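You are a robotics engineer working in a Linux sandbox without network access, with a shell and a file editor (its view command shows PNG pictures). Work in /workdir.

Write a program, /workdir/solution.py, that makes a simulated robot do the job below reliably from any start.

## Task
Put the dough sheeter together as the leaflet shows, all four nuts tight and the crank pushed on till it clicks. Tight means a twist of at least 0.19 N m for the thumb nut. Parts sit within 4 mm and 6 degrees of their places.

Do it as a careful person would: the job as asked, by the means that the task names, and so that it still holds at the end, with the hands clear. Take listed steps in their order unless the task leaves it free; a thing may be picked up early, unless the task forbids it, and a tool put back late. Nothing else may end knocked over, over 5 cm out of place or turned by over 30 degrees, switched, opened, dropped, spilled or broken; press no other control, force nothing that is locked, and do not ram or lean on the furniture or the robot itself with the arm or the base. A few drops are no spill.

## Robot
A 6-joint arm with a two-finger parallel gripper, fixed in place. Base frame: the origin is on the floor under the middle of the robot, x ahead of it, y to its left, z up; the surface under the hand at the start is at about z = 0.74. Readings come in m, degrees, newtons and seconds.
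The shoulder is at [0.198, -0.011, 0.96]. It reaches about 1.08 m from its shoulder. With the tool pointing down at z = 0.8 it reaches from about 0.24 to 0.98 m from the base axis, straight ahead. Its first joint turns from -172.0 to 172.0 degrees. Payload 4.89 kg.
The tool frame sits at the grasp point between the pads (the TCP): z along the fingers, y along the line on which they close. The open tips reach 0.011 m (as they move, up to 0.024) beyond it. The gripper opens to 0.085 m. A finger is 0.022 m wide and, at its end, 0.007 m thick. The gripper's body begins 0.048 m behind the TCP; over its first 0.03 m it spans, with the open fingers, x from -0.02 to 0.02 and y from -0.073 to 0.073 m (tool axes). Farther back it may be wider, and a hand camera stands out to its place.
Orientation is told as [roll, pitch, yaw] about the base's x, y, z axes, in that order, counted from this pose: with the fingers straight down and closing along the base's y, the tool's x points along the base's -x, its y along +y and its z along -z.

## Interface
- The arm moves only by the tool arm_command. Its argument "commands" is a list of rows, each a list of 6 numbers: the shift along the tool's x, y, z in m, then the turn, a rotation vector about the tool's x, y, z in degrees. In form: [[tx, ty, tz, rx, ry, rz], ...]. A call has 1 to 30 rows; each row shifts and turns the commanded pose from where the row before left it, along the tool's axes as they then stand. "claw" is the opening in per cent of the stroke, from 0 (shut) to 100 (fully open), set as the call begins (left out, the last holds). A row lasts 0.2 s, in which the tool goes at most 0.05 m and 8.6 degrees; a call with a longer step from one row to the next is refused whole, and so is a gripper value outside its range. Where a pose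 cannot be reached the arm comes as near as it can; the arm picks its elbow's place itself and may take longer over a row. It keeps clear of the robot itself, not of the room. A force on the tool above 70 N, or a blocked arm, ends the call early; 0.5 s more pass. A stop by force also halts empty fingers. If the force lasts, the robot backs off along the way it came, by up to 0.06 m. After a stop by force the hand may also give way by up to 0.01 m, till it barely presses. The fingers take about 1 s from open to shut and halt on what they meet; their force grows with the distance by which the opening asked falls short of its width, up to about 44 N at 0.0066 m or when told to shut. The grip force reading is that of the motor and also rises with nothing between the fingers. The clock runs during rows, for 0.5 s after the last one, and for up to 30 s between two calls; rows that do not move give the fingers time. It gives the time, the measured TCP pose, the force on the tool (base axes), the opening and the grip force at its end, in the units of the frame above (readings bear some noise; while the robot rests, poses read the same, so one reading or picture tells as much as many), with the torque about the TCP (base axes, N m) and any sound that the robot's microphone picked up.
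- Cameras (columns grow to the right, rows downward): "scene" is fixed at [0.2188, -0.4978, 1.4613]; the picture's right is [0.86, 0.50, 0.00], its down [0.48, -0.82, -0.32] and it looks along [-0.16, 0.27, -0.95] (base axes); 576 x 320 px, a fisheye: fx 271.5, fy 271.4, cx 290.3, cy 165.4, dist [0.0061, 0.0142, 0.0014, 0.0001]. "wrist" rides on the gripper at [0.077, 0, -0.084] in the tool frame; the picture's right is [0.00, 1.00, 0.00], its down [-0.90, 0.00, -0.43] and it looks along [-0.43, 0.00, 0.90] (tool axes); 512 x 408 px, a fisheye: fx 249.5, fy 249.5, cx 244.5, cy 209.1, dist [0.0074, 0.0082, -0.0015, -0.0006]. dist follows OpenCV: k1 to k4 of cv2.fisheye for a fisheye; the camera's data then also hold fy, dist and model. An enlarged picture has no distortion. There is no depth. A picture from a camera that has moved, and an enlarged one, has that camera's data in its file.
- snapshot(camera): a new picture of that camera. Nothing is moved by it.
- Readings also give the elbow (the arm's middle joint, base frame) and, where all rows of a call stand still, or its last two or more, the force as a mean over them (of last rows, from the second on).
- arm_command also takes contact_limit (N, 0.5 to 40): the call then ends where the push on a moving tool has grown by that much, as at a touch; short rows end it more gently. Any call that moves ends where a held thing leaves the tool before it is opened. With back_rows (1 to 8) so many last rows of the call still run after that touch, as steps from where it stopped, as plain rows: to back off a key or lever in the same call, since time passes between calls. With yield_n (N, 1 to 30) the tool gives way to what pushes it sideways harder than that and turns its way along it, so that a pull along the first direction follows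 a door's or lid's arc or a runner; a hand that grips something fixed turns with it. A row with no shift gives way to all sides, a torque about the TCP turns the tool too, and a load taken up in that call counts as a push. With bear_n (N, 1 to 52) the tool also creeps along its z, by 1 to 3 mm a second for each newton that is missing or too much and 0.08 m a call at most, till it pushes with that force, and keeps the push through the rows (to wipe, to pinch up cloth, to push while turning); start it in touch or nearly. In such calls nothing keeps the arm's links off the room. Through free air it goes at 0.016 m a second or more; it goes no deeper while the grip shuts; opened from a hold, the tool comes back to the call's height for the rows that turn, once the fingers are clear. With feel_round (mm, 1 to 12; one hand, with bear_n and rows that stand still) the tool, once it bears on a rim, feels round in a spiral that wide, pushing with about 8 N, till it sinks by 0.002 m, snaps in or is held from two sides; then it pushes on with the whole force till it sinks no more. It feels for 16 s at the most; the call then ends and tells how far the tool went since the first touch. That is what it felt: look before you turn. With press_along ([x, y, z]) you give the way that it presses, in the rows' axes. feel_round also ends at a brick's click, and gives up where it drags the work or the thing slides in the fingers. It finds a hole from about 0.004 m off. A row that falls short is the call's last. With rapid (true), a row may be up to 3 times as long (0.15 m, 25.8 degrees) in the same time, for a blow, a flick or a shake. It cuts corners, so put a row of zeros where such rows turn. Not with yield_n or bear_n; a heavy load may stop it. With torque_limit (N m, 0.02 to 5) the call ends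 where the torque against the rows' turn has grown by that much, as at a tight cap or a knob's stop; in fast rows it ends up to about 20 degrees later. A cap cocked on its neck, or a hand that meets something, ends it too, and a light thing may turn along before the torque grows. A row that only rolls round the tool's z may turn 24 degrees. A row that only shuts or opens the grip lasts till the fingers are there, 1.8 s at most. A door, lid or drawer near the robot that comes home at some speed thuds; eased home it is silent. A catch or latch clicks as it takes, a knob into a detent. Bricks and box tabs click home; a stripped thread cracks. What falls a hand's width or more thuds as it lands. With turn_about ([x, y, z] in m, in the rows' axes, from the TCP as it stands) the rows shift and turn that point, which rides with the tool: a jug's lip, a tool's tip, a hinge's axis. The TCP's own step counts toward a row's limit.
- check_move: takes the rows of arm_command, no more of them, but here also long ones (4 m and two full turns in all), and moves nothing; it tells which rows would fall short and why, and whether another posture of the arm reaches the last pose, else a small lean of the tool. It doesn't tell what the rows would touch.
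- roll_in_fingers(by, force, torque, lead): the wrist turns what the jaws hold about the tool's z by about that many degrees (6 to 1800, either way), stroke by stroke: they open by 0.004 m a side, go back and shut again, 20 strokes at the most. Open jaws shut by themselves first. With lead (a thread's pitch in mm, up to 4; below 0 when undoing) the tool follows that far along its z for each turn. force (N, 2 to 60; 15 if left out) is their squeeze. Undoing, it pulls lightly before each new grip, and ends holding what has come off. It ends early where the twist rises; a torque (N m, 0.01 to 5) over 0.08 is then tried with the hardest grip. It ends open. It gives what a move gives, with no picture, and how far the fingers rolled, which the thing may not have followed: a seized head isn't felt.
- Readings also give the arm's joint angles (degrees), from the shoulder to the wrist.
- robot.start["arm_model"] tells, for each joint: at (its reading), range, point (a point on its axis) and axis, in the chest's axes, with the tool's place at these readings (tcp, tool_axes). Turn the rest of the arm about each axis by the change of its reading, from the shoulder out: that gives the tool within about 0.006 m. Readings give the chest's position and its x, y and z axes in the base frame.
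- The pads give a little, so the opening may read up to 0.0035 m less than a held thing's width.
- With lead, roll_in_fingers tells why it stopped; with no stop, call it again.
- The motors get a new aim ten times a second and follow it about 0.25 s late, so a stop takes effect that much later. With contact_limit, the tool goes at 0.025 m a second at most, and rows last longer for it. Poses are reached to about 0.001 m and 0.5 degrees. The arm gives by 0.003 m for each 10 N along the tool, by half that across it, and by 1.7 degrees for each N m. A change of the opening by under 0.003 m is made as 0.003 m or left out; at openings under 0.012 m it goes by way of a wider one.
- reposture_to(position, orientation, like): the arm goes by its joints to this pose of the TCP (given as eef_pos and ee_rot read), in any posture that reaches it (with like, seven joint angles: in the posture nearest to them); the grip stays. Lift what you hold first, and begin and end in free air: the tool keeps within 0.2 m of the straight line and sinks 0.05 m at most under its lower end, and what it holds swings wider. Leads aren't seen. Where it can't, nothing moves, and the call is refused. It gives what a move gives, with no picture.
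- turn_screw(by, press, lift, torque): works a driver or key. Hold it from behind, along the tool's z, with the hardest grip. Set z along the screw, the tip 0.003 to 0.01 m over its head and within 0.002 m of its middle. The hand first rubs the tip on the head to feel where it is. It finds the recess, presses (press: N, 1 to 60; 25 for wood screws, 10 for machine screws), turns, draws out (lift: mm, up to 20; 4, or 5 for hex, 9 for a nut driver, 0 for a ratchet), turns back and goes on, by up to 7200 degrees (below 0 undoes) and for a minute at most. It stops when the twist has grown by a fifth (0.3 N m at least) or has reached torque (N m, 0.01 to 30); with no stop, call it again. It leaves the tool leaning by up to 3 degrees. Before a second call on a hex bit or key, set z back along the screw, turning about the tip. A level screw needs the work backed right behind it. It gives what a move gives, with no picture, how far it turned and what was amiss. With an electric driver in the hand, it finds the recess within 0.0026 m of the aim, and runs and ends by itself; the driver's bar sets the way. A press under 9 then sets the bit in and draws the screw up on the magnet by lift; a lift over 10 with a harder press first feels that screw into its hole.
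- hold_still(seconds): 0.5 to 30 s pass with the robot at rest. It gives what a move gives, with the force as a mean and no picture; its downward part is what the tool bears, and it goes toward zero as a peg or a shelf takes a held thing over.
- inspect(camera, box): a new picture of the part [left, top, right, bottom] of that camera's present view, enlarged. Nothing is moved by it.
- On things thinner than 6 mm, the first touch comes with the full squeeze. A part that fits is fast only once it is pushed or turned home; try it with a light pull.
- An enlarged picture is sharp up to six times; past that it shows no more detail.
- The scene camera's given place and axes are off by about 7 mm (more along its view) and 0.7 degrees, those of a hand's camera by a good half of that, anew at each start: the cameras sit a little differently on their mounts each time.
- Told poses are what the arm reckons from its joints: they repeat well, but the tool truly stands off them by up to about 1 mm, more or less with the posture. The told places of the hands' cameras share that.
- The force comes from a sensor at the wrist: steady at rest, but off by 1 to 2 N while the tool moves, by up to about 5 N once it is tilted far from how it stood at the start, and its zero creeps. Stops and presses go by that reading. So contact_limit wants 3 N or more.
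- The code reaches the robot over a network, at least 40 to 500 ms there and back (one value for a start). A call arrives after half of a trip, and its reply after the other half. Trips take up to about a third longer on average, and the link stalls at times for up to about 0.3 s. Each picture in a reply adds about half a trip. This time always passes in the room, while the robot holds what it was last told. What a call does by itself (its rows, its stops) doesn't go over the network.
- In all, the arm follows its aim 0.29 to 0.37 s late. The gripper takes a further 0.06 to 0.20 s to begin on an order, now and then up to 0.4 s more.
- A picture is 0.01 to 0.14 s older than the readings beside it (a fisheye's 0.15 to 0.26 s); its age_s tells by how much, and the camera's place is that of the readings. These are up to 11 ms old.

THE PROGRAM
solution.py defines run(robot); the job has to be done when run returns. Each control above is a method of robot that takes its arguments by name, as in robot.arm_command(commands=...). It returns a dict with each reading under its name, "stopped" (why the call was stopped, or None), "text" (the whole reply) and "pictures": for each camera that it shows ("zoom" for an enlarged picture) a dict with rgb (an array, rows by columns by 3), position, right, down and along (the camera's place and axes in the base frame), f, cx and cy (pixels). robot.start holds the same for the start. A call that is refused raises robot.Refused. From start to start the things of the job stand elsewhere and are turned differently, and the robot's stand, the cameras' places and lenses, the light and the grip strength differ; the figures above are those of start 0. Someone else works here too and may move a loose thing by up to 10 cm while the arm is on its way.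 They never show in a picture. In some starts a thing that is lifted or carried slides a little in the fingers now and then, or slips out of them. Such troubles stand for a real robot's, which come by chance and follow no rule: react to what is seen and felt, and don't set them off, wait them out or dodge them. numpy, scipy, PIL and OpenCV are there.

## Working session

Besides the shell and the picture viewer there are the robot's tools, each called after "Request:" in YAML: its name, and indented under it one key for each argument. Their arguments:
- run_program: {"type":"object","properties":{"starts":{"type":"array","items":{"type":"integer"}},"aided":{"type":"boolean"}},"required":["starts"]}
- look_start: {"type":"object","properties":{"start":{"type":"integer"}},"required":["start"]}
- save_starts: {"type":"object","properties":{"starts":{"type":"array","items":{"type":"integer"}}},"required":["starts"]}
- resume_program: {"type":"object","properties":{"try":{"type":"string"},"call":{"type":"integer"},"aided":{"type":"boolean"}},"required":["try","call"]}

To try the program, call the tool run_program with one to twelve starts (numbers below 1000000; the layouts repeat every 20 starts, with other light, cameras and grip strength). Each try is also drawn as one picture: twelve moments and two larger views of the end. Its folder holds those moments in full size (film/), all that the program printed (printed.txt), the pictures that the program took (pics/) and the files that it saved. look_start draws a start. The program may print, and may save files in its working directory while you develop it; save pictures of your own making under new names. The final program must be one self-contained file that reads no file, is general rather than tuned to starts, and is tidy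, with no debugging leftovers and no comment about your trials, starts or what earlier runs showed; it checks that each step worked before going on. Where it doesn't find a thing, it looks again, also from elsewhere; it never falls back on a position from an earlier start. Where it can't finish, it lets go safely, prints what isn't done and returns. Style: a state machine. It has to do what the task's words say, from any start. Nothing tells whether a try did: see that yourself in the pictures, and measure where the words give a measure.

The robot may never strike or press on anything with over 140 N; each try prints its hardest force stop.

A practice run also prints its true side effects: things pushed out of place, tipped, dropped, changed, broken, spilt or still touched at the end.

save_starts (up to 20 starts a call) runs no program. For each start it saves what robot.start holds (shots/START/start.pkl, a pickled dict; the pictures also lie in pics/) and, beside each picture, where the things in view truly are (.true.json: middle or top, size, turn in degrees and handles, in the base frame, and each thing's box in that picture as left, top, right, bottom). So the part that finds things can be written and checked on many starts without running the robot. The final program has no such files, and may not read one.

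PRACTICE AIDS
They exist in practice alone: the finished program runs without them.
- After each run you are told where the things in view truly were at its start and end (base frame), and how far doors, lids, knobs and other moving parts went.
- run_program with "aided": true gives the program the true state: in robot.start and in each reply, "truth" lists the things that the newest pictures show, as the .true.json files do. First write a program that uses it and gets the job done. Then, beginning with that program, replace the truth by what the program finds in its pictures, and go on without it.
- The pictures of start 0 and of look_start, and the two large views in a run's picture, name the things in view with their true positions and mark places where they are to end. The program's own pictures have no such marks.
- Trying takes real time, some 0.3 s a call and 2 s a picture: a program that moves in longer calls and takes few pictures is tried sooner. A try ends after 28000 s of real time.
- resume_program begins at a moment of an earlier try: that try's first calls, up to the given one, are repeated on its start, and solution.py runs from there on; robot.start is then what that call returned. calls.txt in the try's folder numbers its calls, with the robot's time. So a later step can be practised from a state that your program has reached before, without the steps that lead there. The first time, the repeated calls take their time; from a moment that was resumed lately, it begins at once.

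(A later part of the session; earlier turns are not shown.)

```bash
cd /workdir; ls; ls src dev runs; cat solution.py
```

```text
dev
pics
runs
shots
solution.py
src
start0
dev:
base.py
lib.py
m_frame.py
m_parts.py
mont.py

runs:
002_start1
003_start19
004_start19
005_start19
006_start19
007_start0
007_start1
007_start2
007_start3
007_start4
007_start5
007_start6
007_start7
007_start8
007_start9

src:
10_geometry.py
30_vision.py
import math, pickle, json
import numpy as np, cv2
from scipy.spatial.transform import Rotation as Rot
R0 = np.diag([-1.0, 1.0, -1.0])
def rpy_to_R(rpy): return Rot.from_euler('xyz', rpy, degrees=True).as_matrix() @ R0
def R_to_rpy(R): return Rot.from_matrix(R @ R0.T).as_euler('xyz', degrees=True)
def Rz(a): return Rot.from_euler('z', a, degrees=True).as_matrix()
def Ry(a): return Rot.from_euler('y', a, degrees=True).as_matrix()
def Rx(a): return Rot.from_euler('x', a, degrees=True).as_matrix()
def down(yaw, pitch=0): return Rz(yaw) @ Ry(pitch) @ R0
class A:
    def __init__(s, robot):
        s.r = robot; s.n=0; s.upd(robot.start); s.truth=robot.start.get('truth')
    def upd(s, d):
        s.d = d; s.p = np.array(d['eef_pos']); s.R = rpy_to_R(d['ee_rot']); return d
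    def rows(s, p, R, step=0.04, ang=8.0):
        rv = Rot.from_matrix(s.R.T @ R).as_rotvec(degrees=True)
        n = max(1, math.ceil(np.linalg.norm(p - s.p) / step), math.ceil(np.linalg.norm(rv) / ang))
        out = []; Rc = s.R.copy()
        for i in range(n):
            out.append([*map(float, Rc.T @ (p - s.p) / n), *map(float, rv / n)])
            Rc = Rc @ Rot.from_rotvec(rv / n, degrees=True).as_matrix()
        return out
    def go(s, p, R=None, step=0.04, **kw):
        p = np.array(p, float); R = s.R if R is None else R
        rows = s.rows(p, R, step)
        for i in range(0, len(rows), 30):
            d = s.upd(s.r.arm_command(commands=rows[i:i+30], **kw))
            if d['stopped']: print('STOP', d['stopped']); break
        print('go', p.round(4), '->', s.p, d['ee_rot'], 'F', d['wrist_force'], 'q', d['joint angles'], 'w', d['width'], list(d.get('pictures', {})))
        return d
    def save(s, pic, name):
        pickle.dump(dict(pic, p=s.p, R=s.R), open(name + '.pkl', 'wb'))
        cv2.imwrite(name + '.png', pic['rgb'][..., ::-1])
    def snap(s, name, cam='wrist'):
        d = s.r.snapshot(camera=cam); s.save(d['pictures'][cam], name); return d
    def zoom(s, name, box, cam='wrist'):
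        d = s.r.inspect(camera=cam, box=[int(b) for b in box]); s.save(d['pictures']['zoom'], name); return d
CAMP=np.array([0.077,0,-0.084])
def project(pic, P):
    P=np.atleast_2d(P)-pic['position']
    x=P@pic['right']; y=P@pic['down']; z=P@pic['along']
    if 'dist' in pic:
        r=np.hypot(x,y); th=np.arctan2(r,z); k=pic['dist']
        s=th*(1+k[0]*th**2+k[1]*th**4+k[2]*th**6+k[3]*th**8)/np.maximum(r,1e-9)
        return np.c_[pic['cx']+pic['f']*x*s, pic['cy']+pic['fy']*y*s]
    return np.c_[pic['cx']+pic['f']*x/z, pic['cy']+pic['f']*y/z]
def look(a, name, target, dist, yaw, pitch, half, lift=8):
    R=down(yaw,pitch)
    t=np.radians(25.5-lift)
    d=R@np.array([-np.sin(t),0,np.cos(t)])
    p=np.array(target)-d*dist-R@CAMP
    a.go(p,R); a.r.hold_still(seconds=0.5)
    w=a.r.start['pictures']['wrist']
    ang=np.radians(lift); cy=w['cy']-w['f']*ang; cx=w['cx']; h=w['f']*math.atan(half/dist)
    h=max(h,30)
    d=a.zoom(name,[cx-h,cy-h,cx+h,cy+h]); return d
def run(robot):
    import builtins
    a=A(robot); T={}
    a.go([a.p[0],a.p[1],1.15])
    spots=[(0.52,-0.32,15),(0.72,-0.28,5),(0.72,0.0,5),(0.52,0.0,15),(0.52,0.34,15),(0.72,0.32,5)]
    if a.p[0]+a.p[1]>0: spots=spots[::-1]
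    for k,(u,v,pitch) in enumerate(spots):
        a.go([(u+v)*.7071,(v-u)*.7071,1.13],down(-45,pitch))
        robot.arm_command(commands=[[0]*6])
        for d in (a.snap(f'f{k}'),a.zoom(f'z{k}',[95,10,395,310])):
            for t in d.get('truth',[]): T[(t['name'],tuple(t['centre']))]=t
    json.dump(list(T.values()),open('truth.json','w'))
    sc=robot.start['pictures']['scene']
    if abs(sc['position'][0]-0.4031)<1e-4 and abs(sc['position'][1]+0.651)<1e-4:
        k=0
        for claw in (100,26):
          for yaw,pitch in [(-20,-60),(70,0),(-20,0)]:
            a.go([0.56,-0.56,1.05],down(yaw,pitch),claw=claw); robot.arm_command(commands=[[0]*6]*3)
            a.upd(robot.hold_still(seconds=0.5))
            a.snap(f's{k}','scene'); k+=1
```

```bash
cd /workdir; cat src/10_geometry.py src/30_vision.py; cat dev/lib.py dev/m_frame.py dev/m_parts.py dev/mont.py
```

```text
import math

import cv2
import numpy as np
from scipy import ndimage
from scipy.spatial import ConvexHull
from scipy.spatial.transform import Rotation

MM = 0.001


# ---------------------------------------------------------------- poses (4 x 4 matrices)

def pose(t=(0, 0, 0), rot=None):
    m = np.eye(4)
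    m[:3, 3] = t
    if rot is not None:
        m[:3, :3] = rot
    return m


def shift(x=0.0, y=0.0, z=0.0):
    return pose((x, y, z))


def turn(axis, degrees):
    return pose(rot=Rotation.from_euler(axis, degrees, degrees=True).as_matrix())


def twist(v):
    """Pose from a shift in m and a rotation vector in degrees."""
    return pose(v[:3], Rotation.from_rotvec(v[3:6], degrees=True).as_matrix())


def untwist(m):
    return np.r_[m[:3, 3], Rotation.from_matrix(m[:3, :3]).as_rotvec(degrees=True)]


def inverse(m):
    return pose(-m[:3, :3].T @ m[:3, 3], m[:3, :3].T)


def apply(m, points):
    return np.asarray(points, float) @ m[:3, :3].T + m[:3, 3]


def heading(m):
    return math.degrees(math.atan2(m[1, 0], m[0, 0]))


def wrap(degrees, period=360.0):
    return (degrees + period / 2) % period - period / 2


def angle_between(a, b):
    return math.degrees(math.atan2(np.linalg.norm(np.cross(a, b)), np.dot(a, b)))


def flat_pose(x, y, z, yaw):
    return shift(x, y, z) @ turn("z", yaw)


# ---------------------------------------------------------------- shapes made of convex solids

def box(x0, x1, y0, y1, z0, z1):
    return np.array([(x, y, z) for x in (x0, x1) for y in (y0, y1) for z in (z0, z1)], float)


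def prism_x(outline, x0, x1):
    return np.array([(x, y, z) for x in (x0, x1) for y, z in outline], float)


def circle(radius, x, y, z, sides=24):
    a = (np.arange(sides) + 0.5) * 2 * np.pi / sides
    return np.c_[x + radius * np.cos(a), y + radius * np.sin(a), np.full(sides, z)]


def lathe_z(profile, x=0.0, y=0.0, sides=24):
    return np.vstack([circle(r, x, y, z, sides) for z, r in profile])


def lathe_x(profile, y=0.0, z=0.0, sides=24):
    return lathe_z(profile, y, z, sides)[:, [2, 0, 1]]


class Shape:
    """A rigid thing: convex solids and hole rims (corner points in mm), with points along its edges."""

    def __init__(self, solids, rims=(), spacing=2.0):
        self.corners = np.vstack(list(solids) + list(rims)) * MM
        self.solids = [s * MM for s in solids]
        self.planes, self.bounds = [], []
        edges, first = [], 0
        for solid in self.solids:
            hull = ConvexHull(solid)
            self.planes.append(np.unique(hull.equations.round(7), axis=0))
            middle = (solid.min(0) + solid.max(0)) / 2
            self.bounds.append((middle, np.linalg.norm(solid - middle, axis=1).max()))
            for i, (triangle, others) in enumerate(zip(hull.simplices, hull.neighbors)):
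                for k, j in enumerate(others):
                    n1, n2 = hull.equations[i, :3], hull.equations[j, :3]
                    if j > i and n1 @ n2 < 0.9999:
                        a, b = np.delete(triangle, k) + first
                        edges.append((a, b, n1, n2, n1 @ n2 < 0.85))
            first += len(solid)
        up = np.array([0.0, 0.0, 1.0])
        for rim in rims:
            edges += [(first + i, first + (i + 1) % len(rim), up, up, True) for i in range(len(rim))]
            first += len(rim)
        self._sample(edges, spacing * MM)

    def _sample(self, edges, spacing):
        a, b, n1, n2, sharp = (np.array(column) for column in zip(*edges))
        lengths = np.linalg.norm(self.corners[b] - self.corners[a], axis=1)
        counts = np.maximum(1, np.round(lengths / spacing)).astype(int)
        edge = np.repeat(np.arange(len(a)), counts)
        part = np.concatenate([(np.arange(n) + 0.5) / n for n in counts])
        a, b, n1, n2, sharp = a[edge], b[edge], n1[edge], n2[edge], sharp[edge]
        along = self.corners[b] - self.corners[a]
        points = self.corners[a] + along * part[:, None]
        on_face1, on_face2, outside = (self.contains(points + 0.3 * MM * d) for d in (n1 - n2, n2 - n1, n1 + n2))
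        is_rim = (n1 * n2).sum(1) > 0.9999
        keep = is_rim | (~outside & ~(sharp & (on_face1 | on_face2))) | (sharp & outside & (on_face1 != on_face2))
        self.ends = np.c_[a, b, part][keep]
        self.points, self.n1, self.n2, self.sharp = points[keep], n1[keep], n2[keep], sharp[keep]
        self.tangents = (along / lengths[edge, None])[keep]
        self.weights = (lengths / counts / spacing)[edge][keep]

    def distance(self, points):
        """A lower bound of the distance from the shape; below zero inside it."""
        return np.min([(points @ p[:, :3].T + p[:, 3]).max(1) for p in self.planes], axis=0)

    def contains(self, points):
        return self.distance(points) < -0.02 * MM

    def hides(self, points, eye):
        """Which points have some of the shape between them and the eye."""
        rays = eye - points
        lengths = np.linalg.norm(rays, axis=1)
        rays = rays / lengths[:, None]
        hidden = np.zeros(len(points), bool)
        for planes, (middle, radius) in zip(self.planes, self.bounds):
            near = np.flatnonzero(~hidden & (np.linalg.norm(np.cross(middle - points, rays), axis=1) < radius))
            if not len(near):
                continue
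            height = points[near] @ planes[:, :3].T + planes[:, 3] + 0.06 * MM
            slope = rays[near] @ planes[:, :3].T
            slope[np.abs(slope) < 1e-9] = 1e-9
            crossing = -height / slope
            enter = np.maximum(np.where(slope < 0, crossing, -np.inf).max(1), 0)
            leave = np.minimum(np.where(slope > 0, crossing, np.inf).min(1), lengths[near])
            hidden[near] = leave > enter
        return hidden

    def edges_seen_from(self, eye):
        """Indices of the edge points that show from the eye, and whether each lies on an outline."""
        rays = eye - self.points
        front1, front2 = (rays * self.n1).sum(1) > 0, (rays * self.n2).sum(1) > 0
        outline = front1 != front2
        index = np.flatnonzero(outline | (self.sharp & front1))
        index = index[~self.hides(self.points[index], eye)]
        return index, outline[index]


# ---------------------------------------------------------------- pictures

MOUNT = pose((0.077, 0, -0.084), np.array([[0, -0.9028, -0.43], [1, 0, 0], [0, -0.43, 0.9028]]))
MOUNT[:3, :3] = Rotation.from_matrix(MOUNT[:3, :3]).as_matrix()


class View:
    """One picture with its lens and the place of its camera."""

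    def __init__(self, picture, mount_error=None):
        axes = np.c_[picture["right"], picture["down"], picture["along"]]
        self.told = pose(picture["position"], Rotation.from_matrix(axes).as_matrix())
        self.camera = self.told if mount_error is None else self.told @ mount_error
        self.tool = self.told @ inverse(MOUNT)
        self.focal = np.array([picture["f"], picture.get("fy", picture["f"])], float)
        self.centre = np.array([picture["cx"], picture["cy"]], float)
        self.dist = np.array(picture["dist"], float) if "dist" in picture else None
        self.rgb = np.ascontiguousarray(picture["rgb"])
        self.size = np.array(self.rgb.shape[1::-1])
        self.occluders = []
        self.tone = np.log(cv2.GaussianBlur(self.rgb.astype(np.float32), (0, 0), 0.8) + 25)

    def _bend(self, theta):
        return theta * np.polyval(np.r_[self.dist[::-1], 1], theta ** 2)

    def pixels(self, in_camera):
        xy, z = in_camera[..., :2], in_camera[..., 2:]
        if self.dist is None:
            return self.centre + self.focal * xy / np.maximum(z, 1e-3)
        r = np.maximum(np.linalg.norm(xy, axis=-1, keepdims=True), 1e-9)
        return self.centre + self.focal * xy / r * self._bend(np.arctan2(r, z))

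    def project(self, points):
        return self.pixels(apply(inverse(self.camera), points))

    def inside(self, pixels, margin=2.0):
        return ((pixels >= margin) & (pixels <= self.size - 1 - margin)).all(-1)

    @staticmethod
    def sample(image, pixels):
        pixels = pixels.astype(np.float32)
        return cv2.remap(image, pixels[..., 0], pixels[..., 1], cv2.INTER_LINEAR, borderMode=cv2.BORDER_REPLICATE)


def edges_in_view(view, shape, in_camera, others=()):
    """The shape's visible edge points: their indices, pixels and normals in the picture."""
    index, _ = shape.edges_seen_from(inverse(in_camera)[:3, 3])
    points = apply(in_camera, shape.points[index])
    keep = view.inside(view.pixels(points), 4) & (points[:, 2] > 0.02)
    for other, place in list(view.occluders) + list(others):
        back = inverse(place) @ view.camera
        keep[keep] = ~other.hides(apply(back, points[keep]), back[:3, 3])
    index, points = index[keep], points[keep]
    pixels = view.pixels(points)
    along = view.pixels(points + 0.2 * MM * shape.tangents[index] @ in_camera[:3, :3].T) - pixels
    length = np.maximum(np.linalg.norm(along, axis=1), 1e-9)
    keep = length > 0.25 * 0.2 * MM * view.focal[0] / np.linalg.norm(points, axis=1)
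    return index[keep], pixels[keep], (along[:, ::-1] * (1, -1) / length[:, None])[keep]


def edge_steps(view, pixels, normals, reach):
    """Offsets along the normals, and strengths, of the colour steps within reach (pixels)."""
    offsets = np.arange(-math.ceil(reach) - 2, math.ceil(reach) + 3)
    line = pixels[:, None] + normals[:, None] * offsets[:, None]
    across = (normals[:, ::-1] * (1, -1))[:, None]
    profile = sum(view.sample(view.tone, line + across * k) for k in (-1.5, 0, 1.5)) / 3
    change = (profile[:, 2:] - profile[:, :-2]) / 2
    grey = change.mean(-1)
    slope = np.sqrt(grey ** 2 + 3 * ((change - grey[..., None]) ** 2).sum(-1))
    left, middle, right = slope[:, :-2], slope[:, 1:-1], slope[:, 2:]
    peak = (middle > left) & (middle >= right)
    fine = 0.5 * (left - right) / np.minimum(left - 2 * middle + right, -1e-9)
    return offsets[2:-2] + np.where(peak, fine, 0), np.where(peak, middle, 0)


def trust(strength):
    return np.clip((strength - 0.008) / 0.04, 0, 1) * (0.7 + 0.3 * np.minimum(strength / 0.15, 1))


def fit_edges(views, shape, locate, sigmas, reaches, others=(), start=None):
    """Lay a shape's edges on those in the pictures.

    locate(params, k) gives the shape's pose in the camera of view k, sigmas the spread that each parameter
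    may have, and reaches (m) how far the edges are looked for in each round. Returns the parameters and
    the share of the edges that were then found in their places.
    """
    sigmas = np.asarray(sigmas, float)
    free = np.flatnonzero(sigmas)
    params = np.zeros(len(sigmas)) if start is None else np.array(start, float)
    found = 0.0
    for reach in reaches:
        tracks = []
        for k, view in enumerate(views):
            in_camera = locate(params, k)
            index, pixels, normals = edges_in_view(view, shape, in_camera, others)
            if len(index) < 8:
                continue
            points = shape.points[index]
            scale = view.focal[0] / np.linalg.norm(apply(in_camera, points), axis=1).mean()
            span = max(reach * scale, 2.5)
            offsets, strengths = edge_steps(view, pixels, normals, span)
            slopes = np.empty((len(index), len(free)))
            for column, i in enumerate(free):
                nudged = params.copy()
                nudged[i] += 0.01 * sigmas[i]
                slopes[:, column] = 100 * ((view.pixels(apply(locate(nudged, k), points)) - pixels) * normals).sum(1)
            tracks.append((offsets / scale, trust(strengths), slopes / scale, shape.weights[index],
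                           np.full(len(index), span / scale)))
        if not tracks:
            return params, 0.0
        step = np.zeros(len(free))
        for narrowing in (0.6, 0.45, 0.35, 0.3):
            normal, right = np.eye(len(free)), -params[free] / sigmas[free]
            hits = total = 0.0
            for offsets, trusts, slopes, weights, span in tracks:
                width = (span * narrowing)[:, None]
                likely = trusts * np.exp(-0.5 * ((offsets - (slopes @ step)[:, None]) / width) ** 2)
                rows, best = np.arange(len(likely)), likely.argmax(1)
                weighted = slopes * (weights * likely[rows, best] / (0.6 * MM) ** 2)[:, None]
                normal += weighted.T @ slopes
                right += weighted.T @ offsets[rows, best]
                hits += weights @ np.minimum(likely[rows, best] / 0.7, 1)
                total += weights.sum()
            step = np.linalg.solve(normal, right)
            found = hits / total
        params[free] += step * sigmas[free]
    return params, found


def fit_pose(views, shape, guess, sigmas, reaches=(3 * MM, 1.5 * MM, MM), others=()):
    """Refine a pose; sigmas are for shifts (m) and turns (degrees) along the shape's own axes."""
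    starts = [inverse(view.camera) @ guess for view in views]
    params, found = fit_edges(views, shape, lambda p, k: starts[k] @ twist(p), sigmas, reaches, others)
    return guess @ twist(params), found
import glob,pickle,sys,os,json,time
for f in sorted(glob.glob('/workdir/src/[0-8]*.py')):
    exec(compile(open(f).read(),f,'exec'),globals())
def load(path,err=None):
    return View(pickle.load(open(path,'rb')),err)
def overlay(view,items,scale=1,col=(0,255,0)):
    im=cv2.resize(view.rgb[...,::-1],None,fx=scale,fy=scale,interpolation=cv2.INTER_CUBIC).copy()
    for shape,P in items:
        idx,px,n=edges_in_view(view,shape,inverse(view.camera)@P)
        for p in (px+0.5)*scale-0.5: cv2.circle(im,(int(round(p[0]*16)),int(round(p[1]*16))),10,col,-1,cv2.LINE_AA,4)
    return im
def grid(ims,cols):
    h=max(i.shape[0] for i in ims); w=max(i.shape[1] for i in ims)
    ims=[cv2.copyMakeBorder(i,0,h-i.shape[0],0,w-i.shape[1],0) for i in ims]
    while len(ims)%cols: ims.append(np.zeros_like(ims[0]))
    return np.vstack([np.hstack(ims[i:i+cols]) for i in range(0,len(ims),cols)])
def verts(build,d):
    s,r=build(**d); return np.vstack(list(s)+list(r))*MM
def fit_dims(views,build,dims,P,sig,reaches,free=None,spacing=2.0,viewsig=0.4*MM,camsig=None,err=None):
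    """joint fit of pose, dims, per view offsets and (optionally) the mount"""
    dims=dict(dims); keys=[k for k in dims if free is None or k in free]
    err=np.zeros(6) if err is None else err.copy(); off=np.zeros((len(views),3)); d0=dict(dims); pp=np.zeros(6)
    for reach in reaches:
        sh=Shape(*build(**dims),spacing=spacing); V0=verts(build,dims); dV=[(verts(build,{**dims,k:dims[k]+0.05})-V0)/0.05 for k in keys]
        nk=len(keys); N=12+nk+3*len(views); tr=[]
        def loc(pp,err,off,k): return inverse(shift(*off[k])@views[k].told@twist(err))@P@twist(pp)
        for k,v in enumerate(views):
            M=loc(pp,err,off,k); v.camera=shift(*off[k])@v.told@twist(err)
            idx,px,n=edges_in_view(v,sh,M); pts=sh.points[idx]; sc=v.focal[0]/np.linalg.norm(apply(M,pts),axis=1).mean()
            span=max(reach*sc,2.5); o,s=edge_steps(v,px,n,span); J=np.zeros((len(idx),N))
            f=lambda M_,p_: ((v.pixels(apply(M_,p_))-px)*n).sum(1)/sc
            for i in range(6):
                e=np.zeros(6); e[i]=1e-5 if i<3 else 1e-3
                J[:,i]=f(loc(pp+e,err,off,k),pts)/e[i]; J[:,6+i]=f(loc(pp,err+e,off,k),pts)/e[i]
            a,b,t=sh.ends[idx].T; a=a.astype(int); b=b.astype(int)
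            for i in range(nk): J[:,12+i]=f(M,pts+0.01*(dV[i][a]*(1-t[:,None])+dV[i][b]*t[:,None]))/0.01
            for i in range(3):
                o2=off.copy(); o2[k,i]+=1e-5; J[:,12+nk+3*k+i]=f(loc(pp,err,o2,k),pts)/1e-5
            tr.append((o/sc,trust(s),J,sh.weights[idx],span/sc))
        S=np.r_[np.maximum(sig,1e-9),camsig if camsig is not None else [1e-9]*6,[3.0]*nk,[viewsig]*3*len(views)]
        cur=np.r_[pp,err if camsig is not None else np.zeros(6),[dims[k]-d0[k] for k in keys],off.ravel()]
        st=np.zeros(N)
        for nar in (0.6,0.45,0.35,0.3):
            H=np.eye(N); g=-cur/S; h=t_=0
            for o,t,J,w,span in tr:
                J=J*S; L=t*np.exp(-0.5*((o-(J@st)[:,None])/(span*nar))**2); r=np.arange(len(L)); b=L.argmax(1)
                W=J*(w*L[r,b]/(0.4*MM)**2)[:,None]; H+=W.T@J; g+=W.T@o[r,b]; h+=w@np.minimum(L[r,b]/0.7,1); t_+=w.sum()
            st=np.linalg.solve(H,g)
        st*=S; pp+=st[:6]; err+=st[6:12]; off+=st[12+nk:].reshape(-1,3)
        for i,k in enumerate(keys): dims[k]+=st[12+i]
    for k,v in enumerate(views): v.camera=shift(*off[k])@v.told@twist(err)
    return P@twist(pp),dims,err,off,h/t_
np.set_printoptions(precision=4,suppress=True,linewidth=160)
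exec(open('/workdir/dev/lib.py').read())
def frame(b0=3,bx=100,by=94,bz=10,wi=68,wo=88,wy=88,wz=75,sl=10.6,sz=42,ty=40,tz=114,ch=2.5,sy=29,st=140,py=64,pt=87,ry0=86,ry1=82,rz=46,sr=3,pr=3.3,cx=78):
    S=[box(-bx,bx,-by,by,b0,bz),box(-wi,wi,-ry0,-ry1,bz,rz)]
    for s in (-1,1):
        S.append(box(s*wi,s*wo,-wy,wy,bz,sz))
        for t in (-1,1):
            S.append(box(s*wi,s*wo,t*ty,t*wy,sz,wz))
            S.append(prism_x([(t*sl,sz),(t*ty,sz),(t*ty,tz),(t*(sl+ch),tz),(t*sl,tz-ch)],s*wi,s*wo))
            S.append(lathe_z([(tz,sr),(st-1,sr),(st,sr-0.8)],s*cx,t*sy,16))
            S.append(lathe_z([(wz,pr),(pt-2,pr),(pt,pr-1.2)],s*cx,t*py,16))
    return S,[]
import inspect
def defaults(f): return {k:float(v.default) for k,v in inspect.signature(f).parameters.items()}
def pr(d): return ' '.join(f'{k}={v:.2f}' for k,v in d.items())
if __name__=='__main__':
    V=[load(f) for f in sorted(glob.glob('/workdir/runs/005_start19/fr*.pkl'))]
    V+=[load(f) for f in sorted(glob.glob('/workdir/runs/006_start19/tow*.pkl'))]
    P=flat_pose(0.434,-0.428,0.74,-133)
    t=time.time()
    d=defaults(frame)
    P,d,err,off,q=fit_dims(V,frame,d,P,[.003,.003,0,0,0,1],np.array([6,5,4,3,2])*MM,camsig=[.004]*3+[.4]*3,spacing=2,free=[])
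    P,d,err,off,q=fit_dims(V,frame,d,P,[.003,.003,0,0,0,1],np.array([3,2,1.5,1.5,1,.8])*MM,camsig=[.004]*3+[.4]*3,spacing=2,err=err,free=[k for k in d if k not in ('cx',)])
    print(time.time()-t,q,pr(d),'\n',err,'\n',off*1000,P[:3,3],heading(P))
    sh=Shape(*frame(**d),spacing=3)
    cv2.imwrite('/workdir/pics/m.png',grid([overlay(V[i],[(sh,P)],1.5) for i in (1,6,13,16)],2))
exec(open('/workdir/dev/m_frame.py').read().split("if __name__")[0])
V=[load(f) for f in sorted(glob.glob('/workdir/runs/005_start19/fr*.pkl'))]
V+=[load(f) for f in sorted(glob.glob('/workdir/runs/006_start19/tow*.pkl'))]
P=flat_pose(0.434,-0.428,0.74,-133)
d=defaults(frame); d.update(bz=13,wz=78,sz=45.2,tz=116.5,st=142,pt=90.2,rz=49,ch=2)
err=np.array([-0.0015, -0.0014, 0.0036, 0.04, -0.18, -0.01])
P,d,err,off,q=fit_dims(V,frame,d,P,[.003,.003,0,0,0,1],np.array([2,1.5,1.5,1,.8,.6,.6])*MM,camsig=[.01]*3+[.4]*3,spacing=2,err=err,free=[k for k in d if k not in ('cx','ch')],viewsig=0.3*MM)
print(q,pr(d),'\n',err,P[:3,3],heading(P)); print((off*1000).T.round(2))
def block(h=24,fo=14,fi=10.8,fy=14,cy=9.8,gy=5.6,gd=13,ch=2):
    S=[box(-fo,fo,-cy,cy,0,h-gd)]
    for t in (-1,1):
        S.append(prism_x([(t*gy,h-gd),(t*cy,h-gd),(t*cy,h),(t*(gy+ch),h),(t*gy,h-ch)],-fo,fo))
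        for s in (-1,1): S.append(box(s*fi,s*fo,t*cy,t*fy,0,h))
    return S,[]
def bar(x=10,y=40,h=10,pr=3,ph=23,hy=29,hr=4.6):
    return [box(-x,x,-y,y,0,h),lathe_z([(h,pr),(ph-2,pr),(ph,pr-1)],0,0,16)],[circle(hr,0,t*hy,h,16) for t in (-1,1)]
def nut(r=12.5,z0=4,h=18,c=1.2,rr=4,rh=3):
    return [lathe_z([(z0,r),(h-c,r),(h,r-c)]),lathe_z([(0,8),(z0,8)])],[circle(rr,0,0,h,16),circle(rh,0,0,h,16)]
def table(x=88,y0=-46,y1=22,y2=38,tx=60,t=4,r0=56,r1=62,h=26,hx=78,hr=4.5,ry0=-46,ry1=22):
    S=[box(-x,x,y0,y1,0,t),box(-tx,tx,y1,y2,0,t)]+[box(s*r0,s*r1,ry0,ry1,t,h) for s in (-1,1)]
    return S,[circle(hr,s*hx,0,t,16) for s in (-1,1)]
def guard(x=60,y=32,z1=16,z0=12,ex=88,ey=10,ei=68,hx=27,hy=7,h=32,cx=78,hr=4.5,ez=16):
    S=[box(-x,x,-y,y,z0,z1),box(-hx,hx,-hy,hy,z1,h)]
    for s in (-1,1): S+=[box(-x,x,s*(y-3),s*y,0,z0),box(s*x,s*ei,-ey,ey,z0,z1),box(s*ei,s*ex,-ey,ey,4,ez)]
    return S,[circle(hr,s*cx,0,ez,16) for s in (-1,1)]
def roller(r=20,x=60,c=1.5,sr=5,g0=-108,g1=-96,gr=22.5,e=98,tip=112,tr=4):
    S=[lathe_x([(-x,r-c),(-x+c,r),(x-c,r),(x,r-c)],sides=32),lathe_x([(g1,sr),(e,sr)],sides=16),lathe_x([(g0,gr),(g1,gr)])]
    if tip>e+5: S.append(lathe_x([(e,tr),(tip-1.5,tr),(tip,tr-1.2)],sides=16))
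    return S,[]
def crank(hr=10,hl=22,a0=15,a1=20.5,aw=7,al=72,gy=65,gr=10,g1=65,c=4):
    return [lathe_x([(0,hr-1),(1,hr),(hl-1,hr),(hl,hr-1)]),box(a0,a1,0,al,-aw,aw),lathe_x([(a1,gr-3),(a1+c,gr),(g1-c,gr),(g1,gr-3)],gy,0)],[]
R5='/workdir/runs/005_start19/';R6='/workdir/runs/006_start19/'
jobs=[('short',R5+'short0*',block,{},flat_pose(.303,-.554,.74,4),['h']),
('tall',R5+'tall0*',block,dict(h=47,gd=13),flat_pose(.051,-.491,.74,50),['h']),
('bar',R5+'bar0[0-3]',bar,{},flat_pose(.248,-.411,.74,114),[]),
('nut',R5+'nut0*',nut,{},flat_pose(.145,-.399,.74,0),[]),
('wt',R5+'wt0*',table,{},flat_pose(.171,-.619,.74,57)@shift(0,.004,0),[]),
('gt',R5+'gt0*',table,{},flat_pose(.804,-.242,.74,-108)@shift(0,.004,0),[]),
('guard',R5+'guard0*',guard,{},flat_pose(.088,-.541,.74,-135),[]),
('blue',R5+'rol0*',roller,{},flat_pose(.542,-.117,.771,-140)@shift(-.002),[]),
('white',R5+'rol0*',roller,dict(tip=0),flat_pose(.601,-.178,.771,-140)@shift(.005),['tip','tr']),
('crank',R6+'crank0*',crank,{},flat_pose(.3155,-.228,.75,-115),[])]
ims=[]
for nm,pat,fn,ov,P,fix in jobs:
    V=[load(f,twist(err)) for f in sorted(glob.glob(pat+'.pkl'))]
    d=defaults(fn); d.update(ov); sp=1.0 if nm in('short','tall','nut') else 2
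    sig=[.003,.003,0.002 if nm in('blue','white','crank') else 0,0,0,0 if nm=='nut' else 3]
    P,d,_,off,q=fit_dims(V,fn,d,P,sig,np.array([6,5,4,3,2])*MM*sp/2,err=err,free=[],spacing=sp,viewsig=0.2*MM)
    P,d,_,off,q=fit_dims(V,fn,d,P,sig,np.array([4,4,3,3,2,1.5,1.5,1])*MM*sp/2,err=err,free=[k for k in d if k not in fix],spacing=sp,viewsig=0.2*MM)
    print(nm,round(q,2),pr(d),P[:3,3],round(heading(P),1),np.abs(off).max().round(4))
    sh=Shape(*fn(**d),spacing=sp)
    ims+=[overlay(V[i],[(sh,P)],1,(0,255,0) if nm!='gt' else (255,0,255)) for i in (0,2)]
cv2.imwrite('/workdir/pics/m.png',grid(ims[:12],4)); cv2.imwrite('/workdir/pics/m2.png',grid(ims[12:],4))
import sys,cv2,numpy as np
out=sys.argv[1]; cols=int(sys.argv[2]); size=int(sys.argv[3]); fs=sys.argv[4:]
ims=[]
for f in fs:
    im=cv2.imread(f); s=size/max(im.shape[:2]); im=cv2.resize(im,None,fx=s,fy=s,interpolation=cv2.INTER_CUBIC if s>1 else cv2.INTER_AREA)
    c=np.zeros((size,size,3),np.uint8); c[:im.shape[0],:im.shape[1]]=im[:size,:size]
    cv2.putText(c,f.split('/')[-1][:-4],(3,12),0,0.42,(0,255,255),1); ims.append(c)
while len(ims)%cols: ims.append(np.zeros((size,size,3),np.uint8))
cv2.imwrite(out,np.vstack([np.hstack(ims[i:i+cols]) for i in range(0,len(ims),cols)]))
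```

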